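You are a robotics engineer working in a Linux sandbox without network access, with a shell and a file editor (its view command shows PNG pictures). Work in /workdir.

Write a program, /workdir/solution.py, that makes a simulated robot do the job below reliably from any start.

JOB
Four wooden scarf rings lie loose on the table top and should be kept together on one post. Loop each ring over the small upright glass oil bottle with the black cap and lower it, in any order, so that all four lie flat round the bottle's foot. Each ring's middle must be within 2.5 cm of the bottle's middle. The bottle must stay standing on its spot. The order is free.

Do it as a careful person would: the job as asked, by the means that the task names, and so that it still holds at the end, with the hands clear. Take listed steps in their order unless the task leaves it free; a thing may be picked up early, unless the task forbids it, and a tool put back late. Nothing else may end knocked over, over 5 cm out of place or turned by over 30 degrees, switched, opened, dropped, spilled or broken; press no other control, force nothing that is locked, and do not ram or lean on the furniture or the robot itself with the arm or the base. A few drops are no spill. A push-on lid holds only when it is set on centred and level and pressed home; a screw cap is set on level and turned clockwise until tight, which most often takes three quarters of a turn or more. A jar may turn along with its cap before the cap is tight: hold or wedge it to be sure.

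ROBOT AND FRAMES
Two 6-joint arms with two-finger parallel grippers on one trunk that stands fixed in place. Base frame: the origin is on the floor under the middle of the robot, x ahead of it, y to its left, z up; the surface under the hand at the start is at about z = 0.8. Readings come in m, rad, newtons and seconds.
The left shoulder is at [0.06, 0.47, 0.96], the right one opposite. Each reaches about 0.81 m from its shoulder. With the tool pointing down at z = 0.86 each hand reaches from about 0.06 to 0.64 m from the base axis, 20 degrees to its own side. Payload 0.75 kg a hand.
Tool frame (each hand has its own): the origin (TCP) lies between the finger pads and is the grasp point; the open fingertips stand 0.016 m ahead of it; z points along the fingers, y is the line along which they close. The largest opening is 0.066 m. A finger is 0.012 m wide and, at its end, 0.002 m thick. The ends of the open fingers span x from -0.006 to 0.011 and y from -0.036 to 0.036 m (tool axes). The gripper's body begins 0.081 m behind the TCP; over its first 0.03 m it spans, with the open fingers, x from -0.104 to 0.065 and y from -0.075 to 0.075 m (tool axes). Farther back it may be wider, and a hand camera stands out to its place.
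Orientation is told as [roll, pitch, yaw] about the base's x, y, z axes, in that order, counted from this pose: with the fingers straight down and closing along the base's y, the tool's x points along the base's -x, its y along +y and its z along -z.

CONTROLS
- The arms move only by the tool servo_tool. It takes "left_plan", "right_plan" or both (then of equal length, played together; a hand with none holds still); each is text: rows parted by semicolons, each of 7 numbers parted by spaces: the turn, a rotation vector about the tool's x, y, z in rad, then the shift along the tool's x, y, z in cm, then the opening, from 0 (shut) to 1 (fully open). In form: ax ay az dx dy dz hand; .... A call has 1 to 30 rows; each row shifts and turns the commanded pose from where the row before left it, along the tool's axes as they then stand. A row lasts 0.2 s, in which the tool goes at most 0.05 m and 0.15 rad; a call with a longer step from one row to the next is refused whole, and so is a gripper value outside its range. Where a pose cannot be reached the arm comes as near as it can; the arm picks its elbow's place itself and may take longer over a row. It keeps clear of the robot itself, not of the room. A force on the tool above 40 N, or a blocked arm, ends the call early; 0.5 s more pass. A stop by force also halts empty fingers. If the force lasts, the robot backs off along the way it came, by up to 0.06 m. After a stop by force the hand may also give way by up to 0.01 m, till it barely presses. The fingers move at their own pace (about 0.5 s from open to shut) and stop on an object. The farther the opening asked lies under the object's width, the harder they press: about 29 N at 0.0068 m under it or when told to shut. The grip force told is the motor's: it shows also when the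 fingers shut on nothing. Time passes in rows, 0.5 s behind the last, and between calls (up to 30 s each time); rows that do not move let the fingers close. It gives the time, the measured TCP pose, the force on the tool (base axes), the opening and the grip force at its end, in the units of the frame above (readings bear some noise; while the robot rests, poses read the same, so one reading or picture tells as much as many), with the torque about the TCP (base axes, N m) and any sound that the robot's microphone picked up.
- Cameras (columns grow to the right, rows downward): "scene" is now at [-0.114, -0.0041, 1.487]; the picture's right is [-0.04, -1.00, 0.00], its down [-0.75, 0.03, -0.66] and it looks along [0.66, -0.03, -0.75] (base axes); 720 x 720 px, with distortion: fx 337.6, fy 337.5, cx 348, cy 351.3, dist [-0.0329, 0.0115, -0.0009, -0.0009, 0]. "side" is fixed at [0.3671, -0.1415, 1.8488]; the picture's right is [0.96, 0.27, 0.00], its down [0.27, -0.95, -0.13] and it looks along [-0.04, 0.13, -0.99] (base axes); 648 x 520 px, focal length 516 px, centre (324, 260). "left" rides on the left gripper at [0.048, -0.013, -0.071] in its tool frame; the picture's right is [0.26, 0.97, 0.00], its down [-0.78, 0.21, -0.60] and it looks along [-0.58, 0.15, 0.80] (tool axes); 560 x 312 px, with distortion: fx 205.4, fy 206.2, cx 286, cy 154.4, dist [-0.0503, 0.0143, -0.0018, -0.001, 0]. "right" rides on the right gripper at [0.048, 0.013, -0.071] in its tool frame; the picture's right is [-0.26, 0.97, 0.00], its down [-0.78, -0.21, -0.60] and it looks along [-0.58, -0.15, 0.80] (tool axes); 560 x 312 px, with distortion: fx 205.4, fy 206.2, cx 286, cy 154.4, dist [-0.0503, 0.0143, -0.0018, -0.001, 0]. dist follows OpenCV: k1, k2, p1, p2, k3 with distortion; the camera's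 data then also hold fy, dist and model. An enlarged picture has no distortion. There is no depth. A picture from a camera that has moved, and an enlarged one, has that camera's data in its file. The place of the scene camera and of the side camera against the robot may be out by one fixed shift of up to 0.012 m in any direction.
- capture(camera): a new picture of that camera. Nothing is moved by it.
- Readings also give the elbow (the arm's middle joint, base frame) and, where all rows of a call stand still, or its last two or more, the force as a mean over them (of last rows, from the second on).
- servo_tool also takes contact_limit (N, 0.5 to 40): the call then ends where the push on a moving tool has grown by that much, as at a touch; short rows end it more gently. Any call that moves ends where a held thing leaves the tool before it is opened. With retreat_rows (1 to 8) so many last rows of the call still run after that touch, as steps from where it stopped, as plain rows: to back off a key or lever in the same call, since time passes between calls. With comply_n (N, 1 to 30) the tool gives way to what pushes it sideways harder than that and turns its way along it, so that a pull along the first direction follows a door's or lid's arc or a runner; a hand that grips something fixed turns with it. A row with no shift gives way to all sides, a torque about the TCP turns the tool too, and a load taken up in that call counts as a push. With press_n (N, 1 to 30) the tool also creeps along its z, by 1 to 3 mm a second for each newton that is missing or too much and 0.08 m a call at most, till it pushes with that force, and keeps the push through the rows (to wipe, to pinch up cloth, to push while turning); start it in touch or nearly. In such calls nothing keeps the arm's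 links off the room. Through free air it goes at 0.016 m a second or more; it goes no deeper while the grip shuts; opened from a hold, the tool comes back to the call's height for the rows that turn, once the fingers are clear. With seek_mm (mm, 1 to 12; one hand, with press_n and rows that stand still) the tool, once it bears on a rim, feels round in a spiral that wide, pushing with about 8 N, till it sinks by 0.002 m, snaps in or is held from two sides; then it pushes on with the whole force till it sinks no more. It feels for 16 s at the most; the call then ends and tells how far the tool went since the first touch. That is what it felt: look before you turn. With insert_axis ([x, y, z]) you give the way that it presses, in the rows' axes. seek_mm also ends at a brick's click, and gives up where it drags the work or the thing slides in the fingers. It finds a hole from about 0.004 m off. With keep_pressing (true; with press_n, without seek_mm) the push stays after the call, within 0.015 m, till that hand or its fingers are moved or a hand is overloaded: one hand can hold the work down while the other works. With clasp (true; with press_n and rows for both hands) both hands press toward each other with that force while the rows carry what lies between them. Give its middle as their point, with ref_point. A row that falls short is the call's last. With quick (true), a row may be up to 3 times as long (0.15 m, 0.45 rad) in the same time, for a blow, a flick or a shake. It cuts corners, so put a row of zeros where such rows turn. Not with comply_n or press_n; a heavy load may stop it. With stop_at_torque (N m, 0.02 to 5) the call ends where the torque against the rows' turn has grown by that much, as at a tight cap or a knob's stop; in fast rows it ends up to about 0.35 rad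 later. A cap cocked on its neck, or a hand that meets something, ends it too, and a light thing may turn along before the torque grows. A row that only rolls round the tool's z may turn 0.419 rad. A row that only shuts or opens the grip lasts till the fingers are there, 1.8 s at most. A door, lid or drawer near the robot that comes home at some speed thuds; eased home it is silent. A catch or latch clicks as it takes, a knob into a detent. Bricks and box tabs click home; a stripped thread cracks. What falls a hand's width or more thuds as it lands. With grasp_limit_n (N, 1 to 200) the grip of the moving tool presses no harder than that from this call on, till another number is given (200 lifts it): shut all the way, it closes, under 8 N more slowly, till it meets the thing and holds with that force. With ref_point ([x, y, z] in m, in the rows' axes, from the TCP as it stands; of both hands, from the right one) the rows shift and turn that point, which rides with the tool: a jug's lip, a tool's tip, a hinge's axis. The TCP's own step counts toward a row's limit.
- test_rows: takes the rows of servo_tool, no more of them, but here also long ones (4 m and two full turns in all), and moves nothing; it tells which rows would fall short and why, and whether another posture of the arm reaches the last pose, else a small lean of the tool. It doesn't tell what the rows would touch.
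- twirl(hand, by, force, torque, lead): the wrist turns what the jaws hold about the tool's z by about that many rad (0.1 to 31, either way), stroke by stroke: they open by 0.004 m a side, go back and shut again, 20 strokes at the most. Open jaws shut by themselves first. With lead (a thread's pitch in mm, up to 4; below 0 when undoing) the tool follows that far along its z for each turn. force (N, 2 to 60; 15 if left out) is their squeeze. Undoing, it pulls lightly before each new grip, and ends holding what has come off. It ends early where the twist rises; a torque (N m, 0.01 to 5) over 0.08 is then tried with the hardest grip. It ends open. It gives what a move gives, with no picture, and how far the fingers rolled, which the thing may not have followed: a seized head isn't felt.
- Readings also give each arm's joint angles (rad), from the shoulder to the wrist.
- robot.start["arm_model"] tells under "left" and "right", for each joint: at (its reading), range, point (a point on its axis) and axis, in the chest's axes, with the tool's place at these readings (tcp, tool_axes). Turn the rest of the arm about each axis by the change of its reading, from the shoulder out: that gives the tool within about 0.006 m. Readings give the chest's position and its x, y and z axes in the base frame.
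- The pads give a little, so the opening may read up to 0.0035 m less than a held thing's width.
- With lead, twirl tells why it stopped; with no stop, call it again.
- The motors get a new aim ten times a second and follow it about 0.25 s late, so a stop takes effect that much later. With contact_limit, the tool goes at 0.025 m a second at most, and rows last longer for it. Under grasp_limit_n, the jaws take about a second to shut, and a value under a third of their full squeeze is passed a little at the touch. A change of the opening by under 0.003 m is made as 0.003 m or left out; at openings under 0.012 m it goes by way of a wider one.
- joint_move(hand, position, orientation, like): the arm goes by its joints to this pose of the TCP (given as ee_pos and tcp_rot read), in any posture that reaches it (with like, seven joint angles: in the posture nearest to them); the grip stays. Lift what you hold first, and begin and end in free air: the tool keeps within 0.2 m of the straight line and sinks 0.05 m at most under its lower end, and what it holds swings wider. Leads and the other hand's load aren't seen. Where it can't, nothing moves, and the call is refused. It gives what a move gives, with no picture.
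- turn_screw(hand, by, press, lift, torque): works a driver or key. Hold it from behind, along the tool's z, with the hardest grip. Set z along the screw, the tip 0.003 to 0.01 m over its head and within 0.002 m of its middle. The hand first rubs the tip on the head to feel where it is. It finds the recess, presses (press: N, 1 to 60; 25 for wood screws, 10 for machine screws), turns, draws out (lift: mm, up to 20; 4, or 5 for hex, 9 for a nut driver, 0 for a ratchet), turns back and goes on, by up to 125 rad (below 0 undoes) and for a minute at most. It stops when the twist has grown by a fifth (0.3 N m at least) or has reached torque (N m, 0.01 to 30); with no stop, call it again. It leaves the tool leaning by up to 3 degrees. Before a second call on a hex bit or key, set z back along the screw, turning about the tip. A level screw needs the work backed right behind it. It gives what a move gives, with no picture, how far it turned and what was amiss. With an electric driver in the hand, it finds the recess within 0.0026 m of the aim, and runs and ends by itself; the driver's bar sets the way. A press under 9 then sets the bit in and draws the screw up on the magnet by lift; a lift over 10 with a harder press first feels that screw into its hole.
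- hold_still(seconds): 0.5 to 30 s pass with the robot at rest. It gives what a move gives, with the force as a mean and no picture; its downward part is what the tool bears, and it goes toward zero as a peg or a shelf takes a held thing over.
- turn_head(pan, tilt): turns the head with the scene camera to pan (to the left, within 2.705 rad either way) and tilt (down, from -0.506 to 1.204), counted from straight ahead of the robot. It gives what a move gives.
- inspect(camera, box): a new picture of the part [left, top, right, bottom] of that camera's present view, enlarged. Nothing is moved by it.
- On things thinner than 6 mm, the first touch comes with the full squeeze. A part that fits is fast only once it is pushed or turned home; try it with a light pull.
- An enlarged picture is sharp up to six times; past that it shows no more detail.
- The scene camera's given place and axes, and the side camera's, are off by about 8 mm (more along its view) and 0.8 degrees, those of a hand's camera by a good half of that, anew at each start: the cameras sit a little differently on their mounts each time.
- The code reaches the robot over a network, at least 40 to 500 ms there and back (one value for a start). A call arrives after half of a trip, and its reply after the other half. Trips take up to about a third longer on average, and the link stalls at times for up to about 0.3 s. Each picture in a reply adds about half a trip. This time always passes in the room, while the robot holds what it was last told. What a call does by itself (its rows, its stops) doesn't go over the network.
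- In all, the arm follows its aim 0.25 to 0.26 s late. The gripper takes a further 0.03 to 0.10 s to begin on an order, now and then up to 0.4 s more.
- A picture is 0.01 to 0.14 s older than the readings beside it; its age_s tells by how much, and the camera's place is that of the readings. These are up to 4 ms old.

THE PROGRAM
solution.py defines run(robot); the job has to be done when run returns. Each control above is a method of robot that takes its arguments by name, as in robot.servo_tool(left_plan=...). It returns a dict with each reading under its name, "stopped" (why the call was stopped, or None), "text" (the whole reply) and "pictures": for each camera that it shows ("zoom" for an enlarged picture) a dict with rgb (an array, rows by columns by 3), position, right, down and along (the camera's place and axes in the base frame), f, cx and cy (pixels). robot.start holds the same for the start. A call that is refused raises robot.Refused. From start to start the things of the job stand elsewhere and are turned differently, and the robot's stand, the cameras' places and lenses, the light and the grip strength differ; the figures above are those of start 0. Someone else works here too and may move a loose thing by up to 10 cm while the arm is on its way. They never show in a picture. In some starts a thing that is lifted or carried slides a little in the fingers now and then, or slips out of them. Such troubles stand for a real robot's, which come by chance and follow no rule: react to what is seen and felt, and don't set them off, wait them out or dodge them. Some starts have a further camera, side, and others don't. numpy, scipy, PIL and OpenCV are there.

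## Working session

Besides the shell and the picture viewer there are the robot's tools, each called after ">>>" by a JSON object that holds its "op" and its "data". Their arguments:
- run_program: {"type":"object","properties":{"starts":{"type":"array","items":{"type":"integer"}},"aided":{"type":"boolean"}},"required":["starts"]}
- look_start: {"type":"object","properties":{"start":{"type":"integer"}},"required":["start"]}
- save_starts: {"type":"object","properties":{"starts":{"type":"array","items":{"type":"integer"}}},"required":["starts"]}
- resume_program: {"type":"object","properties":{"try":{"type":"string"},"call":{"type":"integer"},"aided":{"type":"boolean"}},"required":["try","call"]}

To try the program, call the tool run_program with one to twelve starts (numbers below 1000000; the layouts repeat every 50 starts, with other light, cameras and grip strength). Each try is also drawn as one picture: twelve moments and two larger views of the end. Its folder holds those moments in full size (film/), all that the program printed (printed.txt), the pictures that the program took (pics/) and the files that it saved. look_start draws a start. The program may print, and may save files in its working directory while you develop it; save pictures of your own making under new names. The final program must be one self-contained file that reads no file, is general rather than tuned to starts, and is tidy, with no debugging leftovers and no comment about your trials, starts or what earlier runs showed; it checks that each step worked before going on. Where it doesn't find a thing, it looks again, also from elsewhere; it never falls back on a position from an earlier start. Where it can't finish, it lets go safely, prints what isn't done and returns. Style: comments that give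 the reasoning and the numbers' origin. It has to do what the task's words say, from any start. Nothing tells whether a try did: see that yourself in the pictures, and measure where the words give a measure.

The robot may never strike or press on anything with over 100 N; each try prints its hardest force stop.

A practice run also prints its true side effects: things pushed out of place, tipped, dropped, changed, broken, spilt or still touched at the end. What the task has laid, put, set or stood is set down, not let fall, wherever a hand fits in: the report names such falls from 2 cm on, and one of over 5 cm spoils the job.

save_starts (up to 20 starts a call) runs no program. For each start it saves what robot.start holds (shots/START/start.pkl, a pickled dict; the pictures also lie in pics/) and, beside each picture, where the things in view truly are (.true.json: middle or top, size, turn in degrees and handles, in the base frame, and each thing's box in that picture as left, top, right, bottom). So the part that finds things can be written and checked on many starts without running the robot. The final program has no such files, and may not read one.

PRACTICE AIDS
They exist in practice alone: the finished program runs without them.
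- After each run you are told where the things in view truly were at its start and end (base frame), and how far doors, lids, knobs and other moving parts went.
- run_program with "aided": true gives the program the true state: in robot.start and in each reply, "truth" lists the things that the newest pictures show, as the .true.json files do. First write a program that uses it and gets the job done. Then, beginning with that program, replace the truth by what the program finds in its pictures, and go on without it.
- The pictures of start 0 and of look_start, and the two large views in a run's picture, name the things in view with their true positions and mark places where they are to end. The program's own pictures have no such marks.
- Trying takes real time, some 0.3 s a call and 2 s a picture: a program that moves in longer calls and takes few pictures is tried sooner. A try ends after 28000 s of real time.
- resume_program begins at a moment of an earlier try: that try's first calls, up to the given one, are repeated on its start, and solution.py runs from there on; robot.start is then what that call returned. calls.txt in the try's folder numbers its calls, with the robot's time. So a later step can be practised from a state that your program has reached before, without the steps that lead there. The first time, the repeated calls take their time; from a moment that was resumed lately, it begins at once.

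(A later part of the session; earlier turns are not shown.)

View /workdir/dev/m1.png

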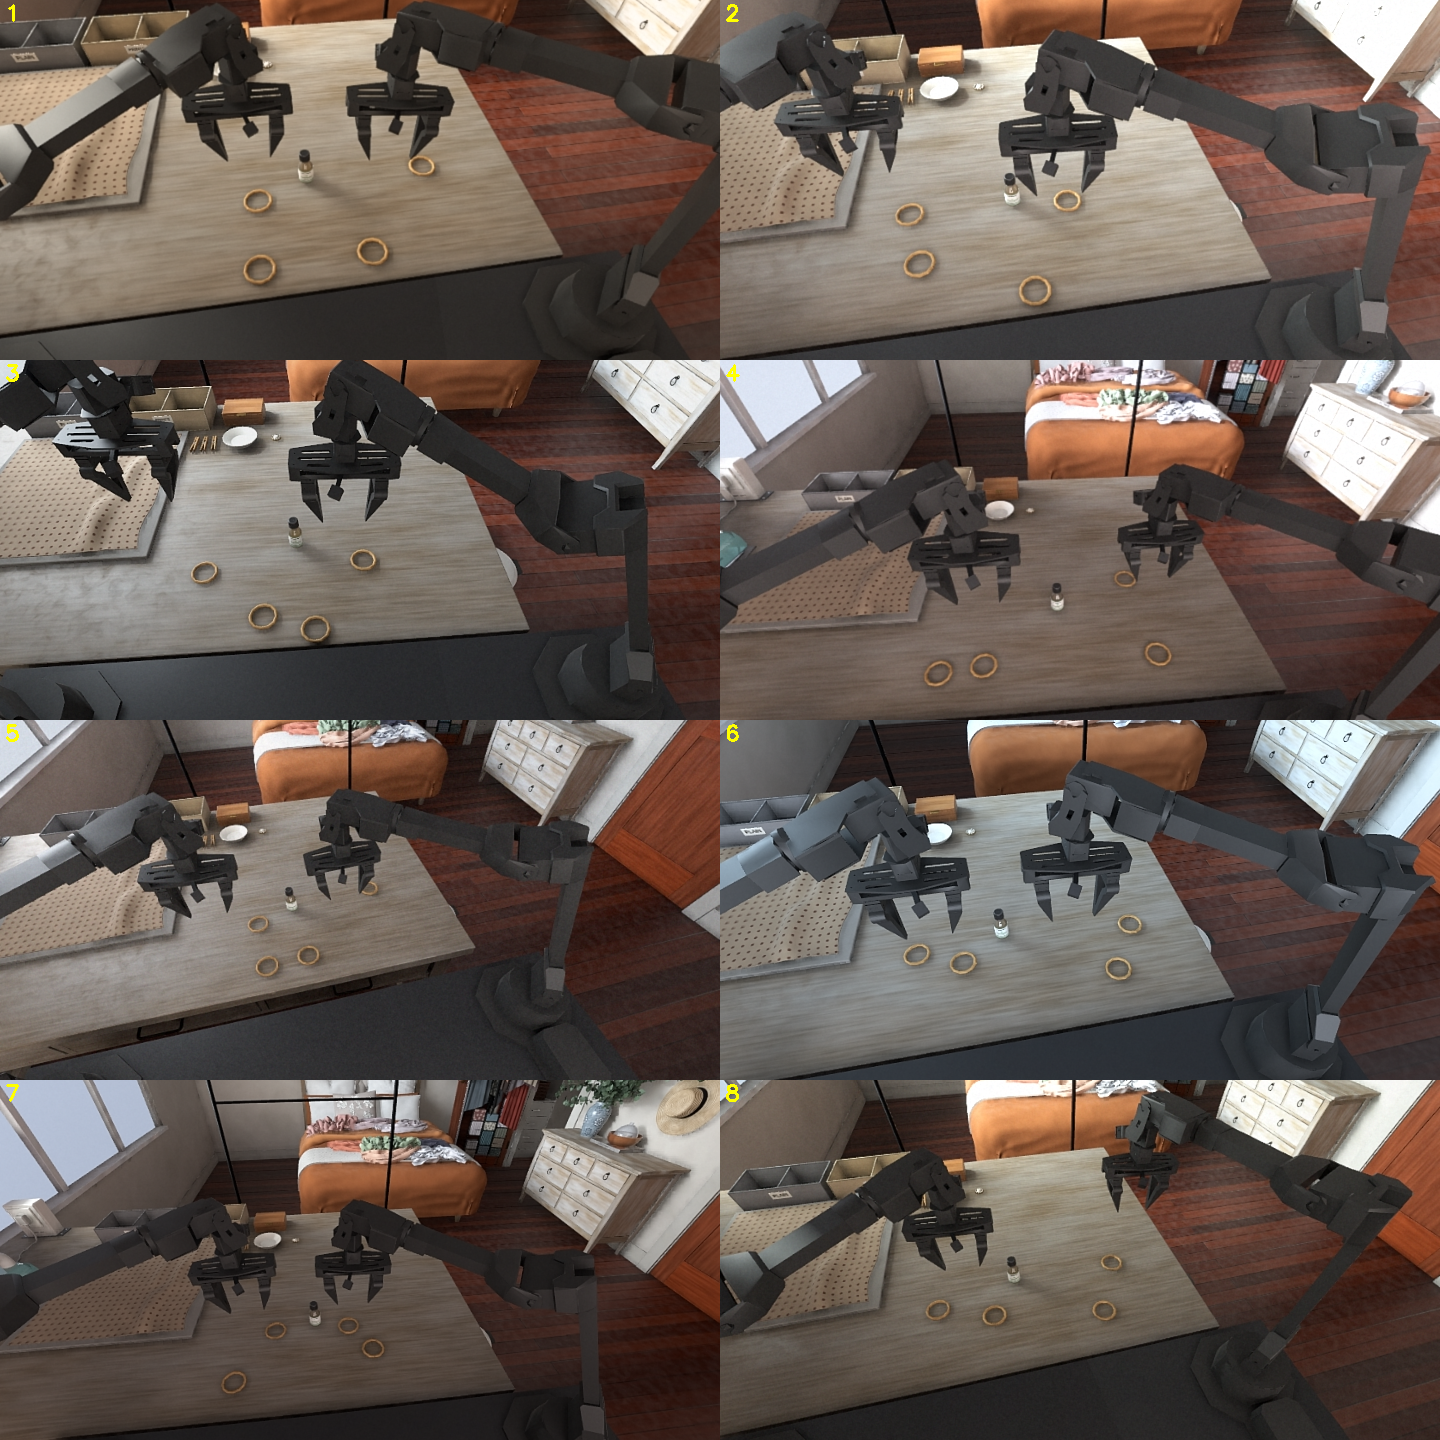

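View /workdir/dev/m2.png

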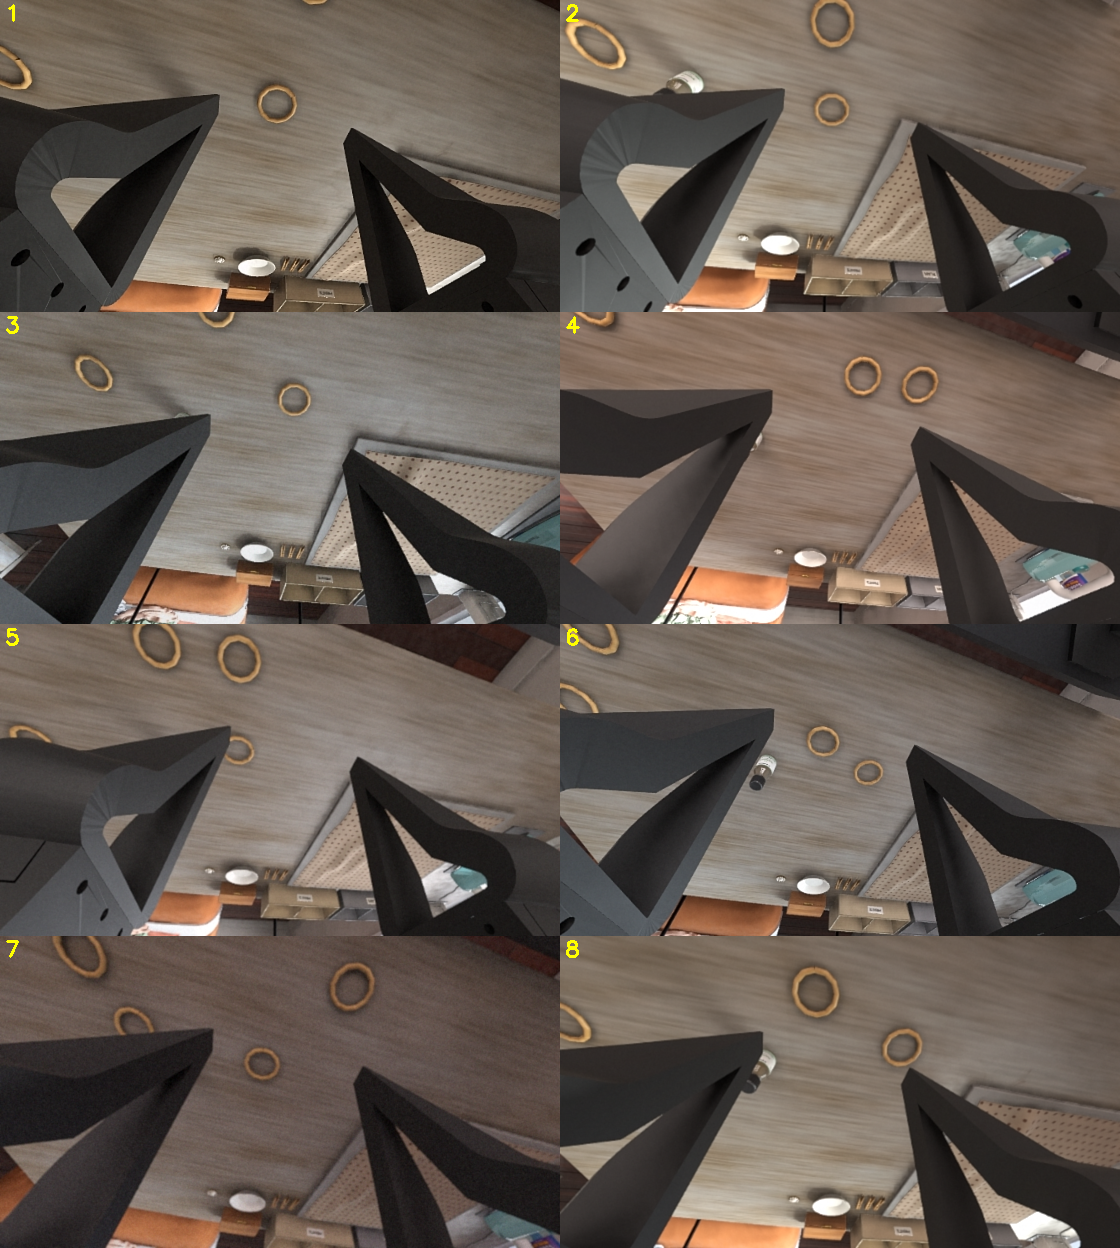

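View /workdir/dev/m3.png

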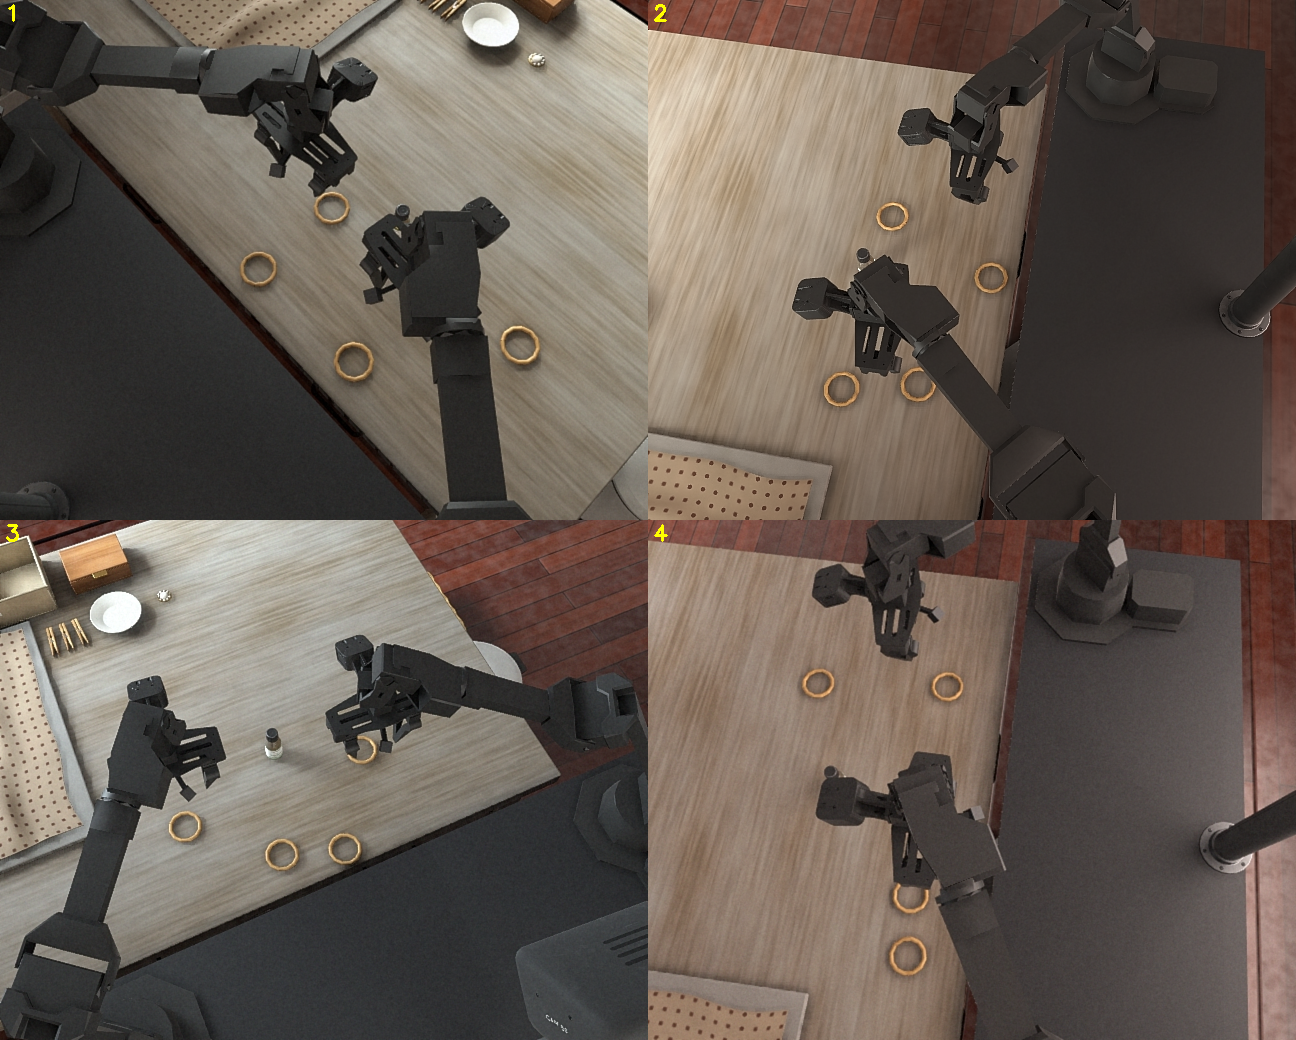

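```bash
cd /workdir; python3 -c "
import pickle,numpy as np
np.set_printoptions(precision=4,suppress=True)
for i in range(40):
    s=pickle.load(open(f'shots/{i}/start.pkl','rb'))
    P=s['pictures']
    print(i,[ (c,P[c]['rgb'].shape[:2],P[c]['f'],P[c]['cx'],P[c]['cy'], None if 'dist' not in P[c] else P[c]['dist'][0]) for c in ('scene','left','right')], s['left_tcp_rot'], s['left_grip_width'])
" | sed 's/np.float64//g'
cat > solution.py <<'E'
import numpy as np, time
from scipy.spatial.transform import Rotation as Rot
R0=np.diag([-1.,1,-1])
def pose(r,h):
    return np.array(r[h+'_ee_pos']), Rot.from_euler('xyz',r[h+'_tcp_rot']).as_matrix()@R0
def rows(p0,Ra,p1,Rb,g,step=0.03,ang=0.12,hold=0):
    rv=Rot.from_matrix(Ra.T@Rb).as_rotvec()
    n=int(max(1,np.ceil(np.linalg.norm(p1-p0)/step),np.ceil(np.linalg.norm(rv)/ang)))
    out=[];R=Ra
    for i in range(n):
        d=R.T@(p1-p0)/n*100
        out.append(' '.join('%.5f'%v for v in [*(rv/n),*d,g]))
        R=R@Rot.from_rotvec(rv/n).as_matrix()
    out+=['0 0 0 0 0 0 %.3f'%g]*hold
    return '; '.join(out)
def show(tag,r,h):
    print(tag,r['clock'],r[h+'_ee_pos'],r[h+'_tcp_rot'],'F',r[h+'_wrist_force'],'w',r[h+'_grip_width'],r[h+'_grasp_force'],r['stopped'],list(r['pictures']))
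def run(robot):
    r=robot.start
    print(r.keys()); print(r.get('truth'))
    t=time.time()
    r=robot.servo_tool(left_plan='0 0 0 0 0 0 1'); show('still',r,'left'); print(r['text']); print(time.time()-t)
    r=robot.servo_tool(left_plan='0 0 0 0 0 0 1'); show('still',r,'left')
    r=robot.servo_tool(left_plan='0 0 0 0 0 1 1'); show('z1',r,'left')
    r=robot.servo_tool(left_plan='0 0 0 0 0 1 1'); show('z1',r,'left')
    r=robot.servo_tool(left_plan='0 0 0 0 0 -1 1'); show('z-1',r,'left')
    r=robot.servo_tool(left_plan='0 0 0 0 0 -1 1'); show('z-1',r,'left')
    for i in range(4):
        r=robot.servo_tool(left_plan='0 0 0 0.2 0 0 1'); show('x+2mm',r,'left')
    for i in range(4):
        r=robot.servo_tool(left_plan='0 0 0 -0.2 0 0 1'); show('x-2mm',r,'left')
    r=robot.servo_tool(left_plan='0 0 0.14 0 4.5 0 1'); show('turn+shift',r,'left')
    r=robot.hold_still(seconds=1); show('hold',r,'left')
    r=robot.inspect(camera='scene',box=[330,310,380,360]); show('zoom',r,'left'); print({k:v for k,v in r['pictures']['zoom'].items() if k!='rgb'}, r['pictures']['zoom']['rgb'].shape)
    r=robot.inspect(camera='scene',box=[270,380,390,440]); print({k:v for k,v in r['pictures']['zoom'].items() if k!='rgb'}, r['pictures']['zoom']['rgb'].shape)
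    r=robot.inspect(camera='side',box=[280,140,420,230])
    r=robot.capture(camera='left'); print(r['text'])
    print(robot.test_rows(left_plan='0 0 0 -10 0 10 1')['text'])
    # show the right hand's fingers to the scene camera, square on
    p,R=pose(r,'right')
    cam=np.array([-0.114,-0.004,1.487])
    p1=np.array([0.3,-0.05,1.0])
    v=p1-cam; v/=np.linalg.norm(v)
    x=-v; y=np.array([0,1.,0]); y-=x*(x@y); y/=np.linalg.norm(y); Rb=np.c_[x,y,np.cross(x,y)]
    r=robot.servo_tool(left_plan=rows(*pose(r,'left'),np.array([0.3,0.35,1.05]),R0,1)); show('away',r,'left')
    r=robot.servo_tool(right_plan=rows(p,R,p1,Rb,0.12,hold=3)); show('show',r,'right'); print(p1,Rot.from_matrix(Rb@R0).as_euler('xyz'))
    r=robot.inspect(camera='scene',box=[300,260,440,400])
    r=robot.inspect(camera='right',box=[0,0,560,312]); print({k:v for k,v in r['pictures']['zoom'].items() if k!='rgb'}, r['pictures']['zoom']['rgb'].shape)
    r=robot.servo_tool(right_plan='; '.join(['0 0 0.3927 0 0 0 0.12']*4+['0 0 0 0 0 0 0.12']*2)); show('roll',r,'right')
    r=robot.inspect(camera='scene',box=[300,260,440,400])
    print(time.time()-t)
E
```

```text
0 [('scene', (720, 720), 337.6, 348.0, 351.3, (-0.0329)), ('left', (312, 560), 205.4, 286.0, 154.4, (-0.0503)), ('right', (312, 560), 205.4, 286.0, 154.4, (-0.0503))] [0.009, 0.007, -0.002] 0.066
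1 [('scene', (720, 720), 396.1, 348.0, 351.3, (-0.0329)), ('left', (312, 560), 205.4, 286.0, 154.4, (-0.0503)), ('right', (312, 560), 205.4, 286.0, 154.4, (-0.0503))] [0.01, 0.007, 0.0] 0.0659
2 [('scene', (720, 720), 392.0, 348.0, 351.3, (-0.0329)), ('left', (312, 560), 205.4, 286.0, 154.4, (-0.0503)), ('right', (312, 560), 205.4, 286.0, 154.4, (-0.0503))] [0.007, 0.011, 0.0] 0.066
3 [('scene', (720, 720), 364.2, 348.0, 351.3, (-0.0329)), ('left', (312, 560), 205.4, 286.0, 154.4, (-0.0503)), ('right', (312, 560), 205.4, 286.0, 154.4, (-0.0503))] [0.007, 0.005, -0.002] 0.066
4 [('scene', (720, 720), 336.8, 348.0, 351.3, (-0.0329)), ('left', (312, 560), 205.4, 286.0, 154.4, (-0.0503)), ('right', (312, 560), 205.4, 286.0, 154.4, (-0.0503))] [0.01, 0.005, -0.002] 0.066
5 [('scene', (720, 720), 287.4, 348.0, 351.3, (-0.0329)), ('left', (312, 560), 205.4, 286.0, 154.4, (-0.0503)), ('right', (312, 560), 205.4, 286.0, 154.4, (-0.0503))] [0.008, 0.007, -0.002] 0.0659
6 [('scene', (720, 720), 359.0, 348.0, 351.3, (-0.0329)), ('left', (312, 560), 205.4, 286.0, 154.4, (-0.0503)), ('right', (312, 560), 205.4, 286.0, 154.4, (-0.0503))] [0.011, 0.007, -0.002] 0.066
7 [('scene', (720, 720), 293.5, 348.0, 351.3, (-0.0329)), ('left', (312, 560), 205.4, 286.0, 154.4, (-0.0503)), ('right', (312, 560), 205.4, 286.0, 154.4, (-0.0503))] [0.01, 0.009, 0.0] 0.0659
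8 [('scene', (720, 720), 313.9, 348.0, 351.3, (-0.0329)), ('left', (312, 560), 205.4, 286.0, 154.4, (-0.0503)), ('right', (312, 560), 205.4, 286.0, 154.4, (-0.0503))] [0.011, 0.007, -0.002] 0.066
9 [('scene', (720, 720), 380.9, 348.0, 351.3, (-0.0329)), ('left', (312, 560), 205.4, 286.0, 154.4, (-0.0503)), ('right', (312, 560), 205.4, 286.0, 154.4, (-0.0503))] [0.009, 0.007, 0.0] 0.0659
10 [('scene', (720, 720), 387.3, 348.0, 351.3, (-0.0329)), ('left', (312, 560), 205.4, 286.0, 154.4, (-0.0503)), ('right', (312, 560), 205.4, 286.0, 154.4, (-0.0503))] [0.008, 0.009, 0.0] 0.066
11 [('scene', (720, 720), 300.3, 348.0, 351.3, (-0.0329)), ('left', (312, 560), 205.4, 286.0, 154.4, (-0.0503)), ('right', (312, 560), 205.4, 286.0, 154.4, (-0.0503))] [0.01, 0.007, -0.002] 0.0661
12 [('scene', (720, 720), 399.0, 348.0, 351.3, (-0.0329)), ('left', (312, 560), 205.4, 286.0, 154.4, (-0.0503)), ('right', (312, 560), 205.4, 286.0, 154.4, (-0.0503))] [0.011, 0.007, -0.002] 0.0659
13 [('scene', (720, 720), 303.2, 348.0, 351.3, (-0.0329)), ('left', (312, 560), 205.4, 286.0, 154.4, (-0.0503)), ('right', (312, 560), 205.4, 286.0, 154.4, (-0.0503))] [-0.028, 0.026, 0.0] 0.0659
14 [('scene', (720, 720), 385.4, 348.0, 351.3, (-0.0329)), ('left', (312, 560), 205.4, 286.0, 154.4, (-0.0503)), ('right', (312, 560), 205.4, 286.0, 154.4, (-0.0503))] [0.012, 0.009, -0.002] 0.066
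15 [('scene', (720, 720), 382.9, 348.0, 351.3, (-0.0329)), ('left', (312, 560), 205.4, 286.0, 154.4, (-0.0503)), ('right', (312, 560), 205.4, 286.0, 154.4, (-0.0503))] [0.01, 0.007, 0.0] 0.066
16 [('scene', (720, 720), 329.4, 348.0, 351.3, (-0.0329)), ('left', (312, 560), 205.4, 286.0, 154.4, (-0.0503)), ('right', (312, 560), 205.4, 286.0, 154.4, (-0.0503))] [0.012, 0.005, -0.002] 0.0661
17 [('scene', (720, 720), 332.2, 348.0, 351.3, (-0.0329)), ('left', (312, 560), 205.4, 286.0, 154.4, (-0.0503)), ('right', (312, 560), 205.4, 286.0, 154.4, (-0.0503))] [-0.023, 0.03, 0.0] 0.066
18 [('scene', (720, 720), 322.2, 348.0, 351.3, (-0.0329)), ('left', (312, 560), 205.4, 286.0, 154.4, (-0.0503)), ('right', (312, 560), 205.4, 286.0, 154.4, (-0.0503))] [0.005, 0.007, 0.0] 0.066
19 [('scene', (720, 720), 371.1, 348.0, 351.3, (-0.0329)), ('left', (312, 560), 205.4, 286.0, 154.4, (-0.0503)), ('right', (312, 560), 205.4, 286.0, 154.4, (-0.0503))] [0.008, 0.007, -0.002] 0.0661
20 [('scene', (720, 720), 338.9, 348.0, 351.3, (-0.0329)), ('left', (312, 560), 205.4, 286.0, 154.4, (-0.0503)), ('right', (312, 560), 205.4, 286.0, 154.4, (-0.0503))] [0.003, 0.007, -0.002] 0.066
21 [('scene', (720, 720), 289.4, 348.0, 351.3, (-0.0329)), ('left', (312, 560), 205.4, 286.0, 154.4, (-0.0503)), ('right', (312, 560), 205.4, 286.0, 154.4, (-0.0503))] [0.009, 0.007, -0.002] 0.0661
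22 [('scene', (720, 720), 360.0, 348.0, 351.3, (-0.0329)), ('left', (312, 560), 205.4, 286.0, 154.4, (-0.0503)), ('right', (312, 560), 205.4, 286.0, 154.4, (-0.0503))] [0.012, 0.005, 0.0] 0.066
23 [('scene', (720, 720), 286.1, 348.0, 351.3, (-0.0329)), ('left', (312, 560), 205.4, 286.0, 154.4, (-0.0503)), ('right', (312, 560), 205.4, 286.0, 154.4, (-0.0503))] [-0.026, 0.028, 0.0] 0.0659
24 [('scene', (720, 720), 306.8, 348.0, 351.3, (-0.0329)), ('left', (312, 560), 205.4, 286.0, 154.4, (-0.0503)), ('right', (312, 560), 205.4, 286.0, 154.4, (-0.0503))] [0.005, 0.007, 0.0] 0.066
25 [('scene', (720, 720), 301.9, 348.0, 351.3, (-0.0329)), ('left', (312, 560), 205.4, 286.0, 154.4, (-0.0503)), ('right', (312, 560), 205.4, 286.0, 154.4, (-0.0503))] [0.009, 0.007, -0.002] 0.0659
26 [('scene', (720, 720), 379.9, 348.0, 351.3, (-0.0329)), ('left', (312, 560), 205.4, 286.0, 154.4, (-0.0503)), ('right', (312, 560), 205.4, 286.0, 154.4, (-0.0503))] [0.007, 0.007, -0.002] 0.066
27 [('scene', (720, 720), 373.4, 348.0, 351.3, (-0.0329)), ('left', (312, 560), 205.4, 286.0, 154.4, (-0.0503)), ('right', (312, 560), 205.4, 286.0, 154.4, (-0.0503))] [-0.026, 0.024, 0.002] 0.066
28 [('scene', (720, 720), 315.2, 348.0, 351.3, (-0.0329)), ('left', (312, 560), 205.4, 286.0, 154.4, (-0.0503)), ('right', (312, 560), 205.4, 286.0, 154.4, (-0.0503))] [0.007, 0.009, 0.0] 0.0659
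29 [('scene', (720, 720), 391.1, 348.0, 351.3, (-0.0329)), ('left', (312, 560), 205.4, 286.0, 154.4, (-0.0503)), ('right', (312, 560), 205.4, 286.0, 154.4, (-0.0503))] [0.009, 0.007, 0.0] 0.066
30 [('scene', (720, 720), 378.9, 348.0, 351.3, (-0.0329)), ('left', (312, 560), 205.4, 286.0, 154.4, (-0.0503)), ('right', (312, 560), 205.4, 286.0, 154.4, (-0.0503))] [0.011, 0.002, 0.0] 0.066
31 [('scene', (720, 720), 380.6, 348.0, 351.3, (-0.0329)), ('left', (312, 560), 205.4, 286.0, 154.4, (-0.0503)), ('right', (312, 560), 205.4, 286.0, 154.4, (-0.0503))] [0.008, 0.007, 0.0] 0.066
32 [('scene', (720, 720), 322.7, 348.0, 351.3, (-0.0329)), ('left', (312, 560), 205.4, 286.0, 154.4, (-0.0503)), ('right', (312, 560), 205.4, 286.0, 154.4, (-0.0503))] [0.009, 0.007, -0.002] 0.066
33 [('scene', (720, 720), 343.2, 348.0, 351.3, (-0.0329)), ('left', (312, 560), 205.4, 286.0, 154.4, (-0.0503)), ('right', (312, 560), 205.4, 286.0, 154.4, (-0.0503))] [0.011, 0.007, 0.0] 0.066
34 [('scene', (720, 720), 351.3, 348.0, 351.3, (-0.0329)), ('left', (312, 560), 205.4, 286.0, 154.4, (-0.0503)), ('right', (312, 560), 205.4, 286.0, 154.4, (-0.0503))] [0.01, 0.005, -0.002] 0.066
35 [('scene', (720, 720), 377.6, 348.0, 351.3, (-0.0329)), ('left', (312, 560), 205.4, 286.0, 154.4, (-0.0503)), ('right', (312, 560), 205.4, 286.0, 154.4, (-0.0503))] [0.009, 0.007, -0.002] 0.0659
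36 [('scene', (720, 720), 371.5, 348.0, 351.3, (-0.0329)), ('left', (312, 560), 205.4, 286.0, 154.4, (-0.0503)), ('right', (312, 560), 205.4, 286.0, 154.4, (-0.0503))] [0.007, 0.007, -0.002] 0.066
37 [('scene', (720, 720), 331.3, 348.0, 351.3, (-0.0329)), ('left', (312, 560), 205.4, 286.0, 154.4, (-0.0503)), ('right', (312, 560), 205.4, 286.0, 154.4, (-0.0503))] [0.007, 0.005, 0.0] 0.066
38 [('scene', (720, 720), 293.2, 348.0, 351.3, (-0.0329)), ('left', (312, 560), 205.4, 286.0, 154.4, (-0.0503)), ('right', (312, 560), 205.4, 286.0, 154.4, (-0.0503))] [0.011, 0.009, -0.002] 0.066
39 [('scene', (720, 720), 285.5, 348.0, 351.3, (-0.0329)), ('left', (312, 560), 205.4, 286.0, 154.4, (-0.0503)), ('right', (312, 560), 205.4, 286.0, 154.4, (-0.0503))] [0.007, 0.009, -0.002] 0.0661
```

>>> {"op": "run_program", "data": {"starts": [0], "aided": true}}

```text
start 0: the program crashed; ended at 14 s after 17 calls; force stops 0; side effects: none; picture: runs/003_start0/film.png
truly, at the start (base frame, m): wooden scarf ring middle [0.418, 0.232, 0.803], turned -87.0 degrees; sorting table top [0.805, 0.375, 0.8], turned -90.0 degrees; wooden scarf ring middle [0.487, -0.313, 0.803], turned 115.0 degrees; wooden scarf ring middle [0.27, -0.044, 0.803], turned 6.0 degrees; wooden scarf ring middle [0.295, 0.117, 0.803], turned -43.0 degrees; lid middle [0.475, -0.03, 0.874], turned -90.0 degrees; oil dropper bottle middle [0.475, -0.03, 0.84], turned -90.0 degrees
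truly, at the end (base frame, m): wooden scarf ring middle [0.418, 0.232, 0.803], turned -87.0 degrees; sorting table top [0.805, 0.375, 0.8], turned -90.0 degrees; wooden scarf ring middle [0.487, -0.313, 0.803], turned 115.0 degrees; wooden scarf ring middle [0.27, -0.044, 0.803], turned 6.0 degrees; wooden scarf ring middle [0.295, 0.117, 0.803], turned -43.0 degrees; lid middle [0.475, -0.03, 0.874], turned -90.0 degrees; oil dropper bottle middle [0.475, -0.03, 0.84], turned -90.0 degrees
right_elbow: [0.1229, -0.362, 1.2391]
left joints allow a turn about the tool's z of: [3.84, -2.094]
chest position: [0.0, -0.0, 0.96]
chest axes: [[1.0, 0.0, 0.0], [0.0, 1.0, 0.0], [0.0, 0.0, 1.0]]
head pan, tilt: [-0.044, 0.85]
0.7761437892913818
still 1.6 [0.3223, 0.1477, 1.0304] [0.007, 0.005, -0.002] F [2.3, -4.3, 2.3] w 0.066 0.0 None []
z1 2.6 [0.3227, 0.1471, 1.0235] [0.004, 0.002, -0.002] F [5.0, -6.4, 6.0] w 0.066 0.1 None []
z1 3.4 [0.3223, 0.1473, 1.0165] [0.002, 0.0, -0.002] F [3.5, -3.0, 5.9] w 0.066 0.2 None []
z-1 4.2 [0.3211, 0.1492, 1.0191] [0.012, 0.009, -0.002] F [-8.1, 9.6, -7.3] w 0.066 0.1 None []
z-1 5.1 [0.321, 0.1493, 1.0272] [0.014, 0.01, -0.002] F [-6.9, 8.0, -7.7] w 0.066 0.1 None []
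x+2mm 5.9 [0.3211, 0.1492, 1.0276] [0.014, 0.01, -0.002] F [0.6, 1.4, -3.1] w 0.066 0.1 None []
x+2mm 6.7 [0.3204, 0.1484, 1.028] [0.014, 0.01, -0.002] F [2.8, -2.5, -1.2] w 0.066 0.1 None []
x+2mm 7.5 [0.3185, 0.1469, 1.0281] [0.014, 0.01, -0.002] F [7.1, -8.3, 3.1] w 0.066 0.1 None []
x+2mm 8.4 [0.3162, 0.1466, 1.0268] [0.017, 0.014, -0.002] F [11.2, -11.8, 6.1] w 0.066 0.1 None []
x-2mm 9.2 [0.3158, 0.1468, 1.0264] [0.019, 0.014, -0.002] F [3.2, -4.8, 0.3] w 0.066 0.0 None []
x-2mm 10.0 [0.3169, 0.1476, 1.0263] [0.017, 0.014, -0.002] F [-5.3, 5.6, -7.5] w 0.066 0.0 None []
x-2mm 10.9 [0.3187, 0.1477, 1.0282] [0.014, 0.011, -0.002] F [-8.1, 7.9, -8.0] w 0.066 0.0 None []
x-2mm 11.7 [0.3207, 0.1481, 1.0298] [0.012, 0.009, -0.002] F [-8.5, 8.6, -7.6] w 0.066 0.1 None []
turn+shift 12.5 [0.3223, 0.1894, 1.0262] [0.016, 0.017, -0.138] F [10.6, -12.4, 5.0] w 0.066 0.0 None []
hold 14.2 [0.3219, 0.1912, 1.0255] [0.017, 0.019, -0.14] F [11.0, -12.7, 4.0] w 0.066 0.1 None []
Traceback (most recent call last):
  File "solution.py", line 34, in run
    r=robot.inspect(camera='scene',box=[330,310,380,360]); show('zoom',r,'left'); print({k:v for k,v in r['pictures']['zoom'].items() if k!='rgb'}, r['pictures']['zoom']['rgb'].shape)
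                                                           ~~~~^^^^^^^^^^^^^^^^^
  File "solution.py", line 17, in show
    print(tag,r['clock'],r[h+'_ee_pos'],r[h+'_tcp_rot'],'F',r[h+'_wrist_force'],'w',r[h+'_grip_width'],r[h+'_grasp_force'],r['stopped'],list(r['pictures']))
              ~^^^^^^^^^
KeyError: 'clock'
```

```bash
cd /workdir; cat runs/003_start0/printed.txt | head -40; cat runs/003_start0/calls.txt; ls -R runs/003_start0
cat > solution.py <<'E'
import numpy as np, time, pickle
from scipy.spatial.transform import Rotation as Rot
R0=np.diag([-1.,1,-1])
LOG=[]
def pose(r,h):
    return np.array(r[h+'_ee_pos']), Rot.from_euler('xyz',r[h+'_tcp_rot']).as_matrix()@R0
def rows(p0,Ra,p1,Rb,g,step=0.03,ang=0.12,hold=0):
    rv=Rot.from_matrix(Ra.T@Rb).as_rotvec()
    n=int(max(1,np.ceil(np.linalg.norm(p1-p0)/step),np.ceil(np.linalg.norm(rv)/ang)))
    out=[];R=Ra
    for i in range(n):
        d=R.T@(p1-p0)/n*100
        out.append(' '.join('%.5f'%v for v in [*(rv/n),*d,g]))
        R=R@Rot.from_rotvec(rv/n).as_matrix()
    out+=['0 0 0 0 0 0 %.3f'%g]*hold
    return '; '.join(out)
def show(tag,r,h):
    print(tag,r['clock'],r[h+'_ee_pos'],r[h+'_tcp_rot'],'F',r[h+'_wrist_force'],'w',r[h+'_grip_width'],r[h+'_grasp_force'],r['stopped'],list(r['pictures']))
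def info(r):
    print(r.keys(), r['text'])
    for c,p in r['pictures'].items(): print(c,{k:v for k,v in p.items() if k!='rgb'}, p['rgb'].shape)
def run(robot):
    r=robot.start
    t=time.time()
    r=robot.servo_tool(left_plan='0 0 0 0 0 0 1'); show('still',r,'left')
    info(robot.inspect(camera='scene',box=[330,310,380,360]))
    info(robot.inspect(camera='scene',box=[270,380,390,440]))
    info(robot.inspect(camera='side',box=[280,140,420,230]))
    info(robot.capture(camera='left'))
    info(robot.test_rows(left_plan='0 0 0 -10 0 10 1'))
    info(robot.test_rows(left_plan='0 0 0 -100 0 10 1'))
    # show the right hand's fingers to the scene camera, square on
    p,R=pose(r,'right')
    cam=np.array([-0.114,-0.004,1.487])
    p1=np.array([0.3,-0.05,1.0])
    v=p1-cam; v/=np.linalg.norm(v)
    x=-v; y=np.array([0,1.,0]); y-=x*(x@y); y/=np.linalg.norm(y); Rb=np.c_[x,y,np.cross(x,y)]
    r=robot.servo_tool(left_plan=rows(*pose(r,'left'),np.array([0.3,0.35,1.05]),R0,1)); show('away',r,'left')
    r=robot.servo_tool(right_plan=rows(p,R,p1,Rb,0.12,hold=3)); show('show',r,'right'); print(p1,Rot.from_matrix(Rb@R0).as_euler('xyz'))
    info(robot.inspect(camera='scene',box=[300,260,440,400]))
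    info(robot.inspect(camera='right',box=[0,0,560,312]))
    info(robot.inspect(camera='right',box=[200,40,360,200]))
    r=robot.servo_tool(right_plan='; '.join(['0 0 0.3927 0 0 0 0.12']*4+['0 0 0 0 0 0 0.12']*2)); show('roll',r,'right')
    info(robot.inspect(camera='scene',box=[300,260,440,400]))
    print(time.time()-t)
E
```

```text
dict_keys(['stopped', 'text', 'clock', 'left_ee_pos', 'left_tcp_rot', 'left_wrist_force', 'left_wrist_torque', 'left_grip_width', 'left_grasp_force', 'left_joint angles', 'left_elbow', 'right_ee_pos', 'right_tcp_rot', 'right_wrist_force', 'right_wrist_torque', 'right_grip_width', 'right_grasp_force', 'right_joint angles', 'right_elbow', 'chest position', 'chest axes', 'head pan, tilt', 'truth', 'pictures', 'arm_model'])
[{'name': 'wooden scarf ring', 'centre': [0.418, 0.232, 0.803], 'size': [0.066, 0.066, 0.01], 'yaw': -87.0, 'tilt': 0, 'foot_top_z': [0.799, 0.808]}, {'name': 'sorting table', 'top': [0.805, 0.375, 0.8], 'size': [1.73, 0.67], 'yaw': -90.0}, {'name': 'wooden scarf ring', 'centre': [0.487, -0.313, 0.803], 'size': [0.066, 0.066, 0.01], 'yaw': 115.0, 'tilt': 0, 'foot_top_z': [0.799, 0.808]}, {'name': 'wooden scarf ring', 'centre': [0.27, -0.044, 0.803], 'size': [0.066, 0.066, 0.01], 'yaw': 6.0, 'tilt': 0, 'foot_top_z': [0.799, 0.808]}, {'name': 'wooden scarf ring', 'centre': [0.295, 0.117, 0.803], 'size': [0.066, 0.066, 0.01], 'yaw': -43.0, 'tilt': 0, 'foot_top_z': [0.799, 0.808]}, {'name': 'lid', 'centre': [0.475, -0.03, 0.874], 'size': [0.024, 0.024, 0.018], 'yaw': -90.0, 'tilt': 0, 'foot_top_z': [0.865, 0.883]}, {'name': 'oil dropper bottle', 'centre': [0.475, -0.03, 0.84], 'size': [0.032, 0.032, 0.08], 'yaw': -90.0, 'tilt': 0, 'foot_top_z': [0.8, 0.88]}]
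still 0.8 [0.3223, 0.1477, 1.0305] [0.007, 0.005, -0.002] F [3.3, -3.9, 3.4] w 0.066 0.1 None []
clock: 0.8
left_ee_pos: [0.3223, 0.1477, 1.0305]
left_tcp_rot: [0.007, 0.005, -0.002]
left_wrist_force: [3.3, -3.9, 3.4]
left_mean force: [3.59, -4.76, 3.63]
left_wrist_torque: [0.24, 0.26, 0.03]
left_grip_width: 0.066
left_grasp_force: 0.1
left_joint angles: [0.888, 0.199, 0.0, 1.412, 0.0, 1.541, 0.885]
left_elbow: [0.134, 0.3791, 1.242]
right_ee_pos: [0.2699, -0.1064, 1.0809]
right_tcp_rot: [-0.008, 0.005, 0.002]
right_wrist_force: [-0.9, -0.8, -1.3]
right_mean force: [-1.04, -0.95, -0.39]
right_wrist_torque: [0.09, -0.11, -0.03]
right_grip_width: 0.066
right_grasp_force: 0.0
right_joint angles: [1.047, 0.225, 0.0, 1.206, 0.002, 1.721, 1.045]
right_elbow: [0.1229, -0.362, 1.2391]
left joints allow a turn about the tool's z of: [3.84, -2.094]
chest position: [0.0, -0.0, 0.96]
chest axes: [[1.0, 0.0, 0.0], [0.0, 1.0, 0.0], [0.0, 0.0, 1.0]]
head pan, tilt: [-0.044, 0.85]
0.7761437892913818
still 1.6 [0.3223, 0.1477, 1.0304] [0.007, 0.005, -0.002] F [2.3, -4.3, 2.3] w 0.066 0.0 None []
z1 2.6 [0.3227, 0.1471, 1.0235] [0.004, 0.002, -0.002] F [5.0, -6.4, 6.0] w 0.066 0.1 None []
z1 3.4 [0.3223, 0.1473, 1.0165] [0.002, 0.0, -0.002] F [3.5, -3.0, 5.9] w 0.066 0.2 None []
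z-1 4.2 [0.3211, 0.1492, 1.0191] [0.012, 0.009, -0.002] F [-8.1, 9.6, -7.3] w 0.066 0.1 None []
z-1 5.1 [0.321, 0.1493, 1.0272] [0.014, 0.01, -0.002] F [-6.9, 8.0, -7.7] w 0.066 0.1 None []
x+2mm 5.9 [0.3211, 0.1492, 1.0276] [0.014, 0.01, -0.002] F [0.6, 1.4, -3.1] w 0.066 0.1 None []
x+2mm 6.7 [0.3204, 0.1484, 1.028] [0.014, 0.01, -0.002] F [2.8, -2.5, -1.2] w 0.066 0.1 None []
x+2mm 7.5 [0.3185, 0.1469, 1.0281] [0.014, 0.01, -0.002] F [7.1, -8.3, 3.1] w 0.066 0.1 None []
x+2mm 8.4 [0.3162, 0.1466, 1.0268] [0.017, 0.014, -0.002] F [11.2, -11.8, 6.1] w 0.066 0.1 None []
x-2mm 9.2 [0.3158, 0.1468, 1.0264] [0.019, 0.014, -0.002] F [3.2, -4.8, 0.3] w 0.066 0.0 None []
x-2mm 10.0 [0.3169, 0.1476, 1.0263] [0.017, 0.014, -0.002] F [-5.3, 5.6, -7.5] w 0.066 0.0 None []
x-2mm 10.9 [0.3187, 0.1477, 1.0282] [0.014, 0.011, -0.002] F [-8.1, 7.9, -8.0] w 0.066 0.0 None []
x-2mm 11.7 [0.3207, 0.1481, 1.0298] [0.012, 0.009, -0.002] F [-8.5, 8.6, -7.6] w 0.066 0.1 None []
1 0.8 s servo_tool
2 1.6 s servo_tool
3 2.6 s servo_tool
4 3.4 s servo_tool
5 4.2 s servo_tool
6 5.1 s servo_tool
7 5.9 s servo_tool
8 6.7 s servo_tool
9 7.5 s servo_tool
10 8.4 s servo_tool
11 9.2 s servo_tool
12 10.0 s servo_tool
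13 10.9 s servo_tool
14 11.7 s servo_tool
15 12.5 s servo_tool
16 14.2 s hold_still
17 14.3 s inspect
runs/003_start0:
calls.txt
film
film.png
pics
printed.txt
solution.py

runs/003_start0/film:
00_0s.png
01_0s.png
02_5s.png
03_5s.png
04_5s.png
05_5s.png
06_11s.png
07_11s.png
08_11s.png
09_11s.png
10_14s.png
11_14s.png

runs/003_start0/pics:
000_left.json
000_left.png
000_right.json
000_right.png
000_scene.json
000_scene.png
000_side.json
000_side.png
019_zoom.json
019_zoom.png
```

>>> {"op": "run_program", "data": {"starts": [0], "aided": true}}

```text
start 0: the program ran to its end; ended at 9 s after 14 calls; force stops 0; side effects: none; picture: runs/004_start0/film.png
truly, at the start (base frame, m): wooden scarf ring middle [0.418, 0.232, 0.803], turned -87.0 degrees; sorting table top [0.805, 0.375, 0.8], turned -90.0 degrees; wooden scarf ring middle [0.487, -0.313, 0.803], turned 115.0 degrees; wooden scarf ring middle [0.27, -0.044, 0.803], turned 6.0 degrees; wooden scarf ring middle [0.295, 0.117, 0.803], turned -43.0 degrees; lid middle [0.475, -0.03, 0.874], turned -90.0 degrees; oil dropper bottle middle [0.475, -0.03, 0.84], turned -90.0 degrees
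truly, at the end (base frame, m): wooden scarf ring middle [0.418, 0.232, 0.803], turned -87.0 degrees; sorting table top [0.805, 0.375, 0.8], turned -90.0 degrees; wooden scarf ring middle [0.487, -0.313, 0.803], turned 115.0 degrees; wooden scarf ring middle [0.27, -0.044, 0.803], turned 6.0 degrees; wooden scarf ring middle [0.295, 0.117, 0.803], turned -43.0 degrees; lid middle [0.475, -0.03, 0.874], turned -90.0 degrees; oil dropper bottle middle [0.475, -0.03, 0.84], turned -90.0 degrees
 0.1567, -0.8041]), 'f': 205.4, 'cx': 286.0, 'cy': 154.4, 'fy': 206.2, 'dist': array([-0.0503,  0.0143, -0.0018, -0.001 ,  0.    ]), 'model': 'radial', 'age_s': 0.021} (312, 560, 3)
dict_keys(['stopped', 'text', 'every row is in reach', 'truth', 'pictures']) every row is in reach
dict_keys(['stopped', 'text', 'left hand would fall short', 'truth', 'pictures']) left hand would fall short: row 1 (row 1: the arm is stretched; short by 0.822 m and 0.0 rad; no clear posture reaches the last pose from here)
away 3.8 [0.3015, 0.3484, 1.0477] [-0.004, 0.005, -0.002] F [10.8, -7.5, 3.8] w 0.066 0.0 None []
show 6.2 [0.2982, -0.0526, 1.0052] [-0.066, 0.831, -0.094] F [-24.6, -24.2, -6.3] w 0.0087 0.0 None []
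[ 0.3  -0.05  1.  ] [-0.08423745  0.86321367 -0.11065722]
dict_keys(['stopped', 'text', '5.12 times; it has an f, cx and cy of its own', 'truth', 'pictures']) 5.12 times; it has an f, cx and cy of its own
zoom {'position': array([-0.114 , -0.0041,  1.487 ]), 'right': array([-0.0445, -0.999 ,  0.    ]), 'down': array([-0.7504,  0.0334, -0.6602]), 'along': array([ 0.6595, -0.0293, -0.7511]), 'f': 1727.8, 'cx': 246.2, 'cy': 469.4, 'age_s': 0.017} (720, 720, 3)
dict_keys(['stopped', 'text', '0.96 times; it has an f, cx and cy of its own', 'truth', 'pictures']) 0.96 times; it has an f, cx and cy of its own
zoom {'position': array([ 0.3198, -0.0374,  1.0874]), 'right': array([ 0.2151,  0.9482, -0.2336]), 'down': array([ 0.9522, -0.2568, -0.1653]), 'along': array([-0.2168, -0.1869, -0.9582]), 'f': 196.6, 'cx': 284.5, 'cy': 152.9, 'age_s': 0.018} (312, 560, 3)
dict_keys(['stopped', 'text', '1.92 times; it has an f, cx and cy of its own', 'truth', 'pictures']) 1.92 times; it has an f, cx and cy of its own
zoom {'position': array([ 0.3198, -0.0374,  1.0874]), 'right': array([ 0.2151,  0.9482, -0.2335]), 'down': array([ 0.9522, -0.2568, -0.1654]), 'along': array([-0.2168, -0.1868, -0.9582]), 'f': 395.3, 'cx': 291.5, 'cy': 223.1, 'age_s': 0.031} (312, 560, 3)
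roll 8.6 [0.2991, -0.0524, 1.0048] [-0.836, -0.045, -1.617] F [-3.3, -4.8, 2.1] w 0.0087 0.1 None []
dict_keys(['stopped', 'text', '5.12 times; it has an f, cx and cy of its own', 'truth', 'pictures']) 5.12 times; it has an f, cx and cy of its own
zoom {'position': array([-0.114 , -0.0041,  1.487 ]), 'right': array([-0.0445, -0.999 ,  0.    ]), 'down': array([-0.7504,  0.0334, -0.6602]), 'along': array([ 0.6595, -0.0293, -0.7511]), 'f': 1727.8, 'cx': 246.2, 'cy': 469.4, 'age_s': 0.029} (720, 720, 3)
21.055011987686157
```

```bash
cd /workdir; head -c 2500 runs/004_start0/printed.txt; ls runs/004_start0/pics; cd runs/004_start0/pics; python3 -c "
import cv2,glob,numpy as np
fs=sorted(glob.glob('*zoom.png'));print(fs)
ims=[cv2.imread(f) for f in fs]
print([i.shape for i in ims])
def pad(i,h=720,w=720):
    o=np.zeros((h,w,3),np.uint8);o[:i.shape[0],:i.shape[1]]=i;return o
cv2.imwrite('/workdir/dev/m1.png',np.vstack([np.hstack([pad(ims[0]),pad(ims[2])]),np.hstack([pad(ims[3]),pad(ims[6])])]))
cv2.imwrite('/workdir/dev/m2.png',np.vstack([ims[4],ims[5]]))
"
```

```text
still 0.8 [0.3223, 0.1477, 1.0305] [0.007, 0.005, -0.002] F [3.3, -4.0, 3.4] w 0.066 0.1 None []
dict_keys(['stopped', 'text', '14.38 times; it has an f, cx and cy of its own', 'truth', 'pictures']) 14.38 times; it has an f, cx and cy of its own
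zoom {'position': array([-0.114 , -0.0041,  1.487 ]), 'right': array([-0.0445, -0.999 ,  0.    ]), 'down': array([-0.7504,  0.0334, -0.6602]), 'along': array([ 0.6595, -0.0293, -0.7511]), 'f': 4855.7, 'cx': 259.4, 'cy': 594.5, 'age_s': 0.043} (720, 720, 3)
dict_keys(['stopped', 'text', '5.98 times; it has an f, cx and cy of its own', 'truth', 'pictures']) 5.98 times; it has an f, cx and cy of its own
zoom {'position': array([-0.114 , -0.0041,  1.487 ]), 'right': array([-0.0445, -0.999 ,  0.    ]), 'down': array([-0.7504,  0.0334, -0.6602]), 'along': array([ 0.6595, -0.0293, -0.7511]), 'f': 2017.4, 'cx': 467.7, 'cy': 7.6, 'age_s': 0.033} (720, 720, 3)
dict_keys(['stopped', 'text', '4.63 times; it has an f, cx and cy of its own', 'truth', 'pictures']) 4.63 times; it has an f, cx and cy of its own
zoom {'position': array([ 0.3671, -0.1415,  1.8488]), 'right': array([0.9616, 0.2746, 0.    ]), 'down': array([ 0.2722, -0.953 , -0.1333]), 'along': array([-0.0366,  0.1282, -0.9911]), 'f': 2389.6, 'cx': 203.7, 'cy': 607.1, 'age_s': 0.025} (520, 648, 3)
dict_keys(['stopped', 'text', 'taken', 'truth', 'pictures']) taken
left {'position': array([0.274 , 0.1345, 1.1019]), 'right': array([-0.2538,  0.9672,  0.0075]), 'down': array([0.779 , 0.1998, 0.5944]), 'along': array([ 0.5734,  0.1567, -0.8041]), 'f': 205.4, 'cx': 286.0, 'cy': 154.4, 'fy': 206.2, 'dist': array([-0.0503,  0.0143, -0.0018, -0.001 ,  0.    ]), 'model': 'radial', 'age_s': 0.021} (312, 560, 3)
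dict_keys(['stopped', 'text', 'every row is in reach', 'truth', 'pictures']) every row is in reach
dict_keys(['stopped', 'text', 'left hand would fall short', 'truth', 'pictures']) left hand would fall short: row 1 (row 1: the arm is stretched; short by 0.822 m and 0.0 rad; no clear posture reaches the last pose from here)
away 3.8 [0.3015, 0.3484, 1.0477] [-0.004, 0.005, -0.002] F [10.8, -7.5, 3.8] w 0.066 0.0 None []
show 6.2 [0.2982, -0.0526, 1.0052] [-0.066, 0.831, -0.094] F [-24.6, -24.2, -6.3] w 0.0087 0.0 None []
[ 0.3  -0.05  1.  ] [-0.08423745  0.86321367 -0.11065722]
dict_keys(['stopped', 'text', '5.12 times; it has an f, cx and cy of its own', 'truth', 'pictures']) 5.12 times; it has an f, cx and cy of its own
zoom {'position': array([-0.114 , -0.0041,  1.487 ])000_left.json
000_left.png
000_right.json
000_right.png
000_scene.json
000_scene.png
000_side.json
000_side.png
002_zoom.json
002_zoom.png
003_zoom.json
003_zoom.png
004_zoom.json
004_zoom.png
005_left.json
005_left.png
011_zoom.json
011_zoom.png
012_zoom.json
012_zoom.png
013_zoom.json
013_zoom.png
015_zoom.json
015_zoom.png
['002_zoom.png', '003_zoom.png', '004_zoom.png', '011_zoom.png', '012_zoom.png', '013_zoom.png', '015_zoom.png']
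[(720, 720, 3), (720, 720, 3), (520, 648, 3), (720, 720, 3), (312, 560, 3), (312, 560, 3), (720, 720, 3)]
```

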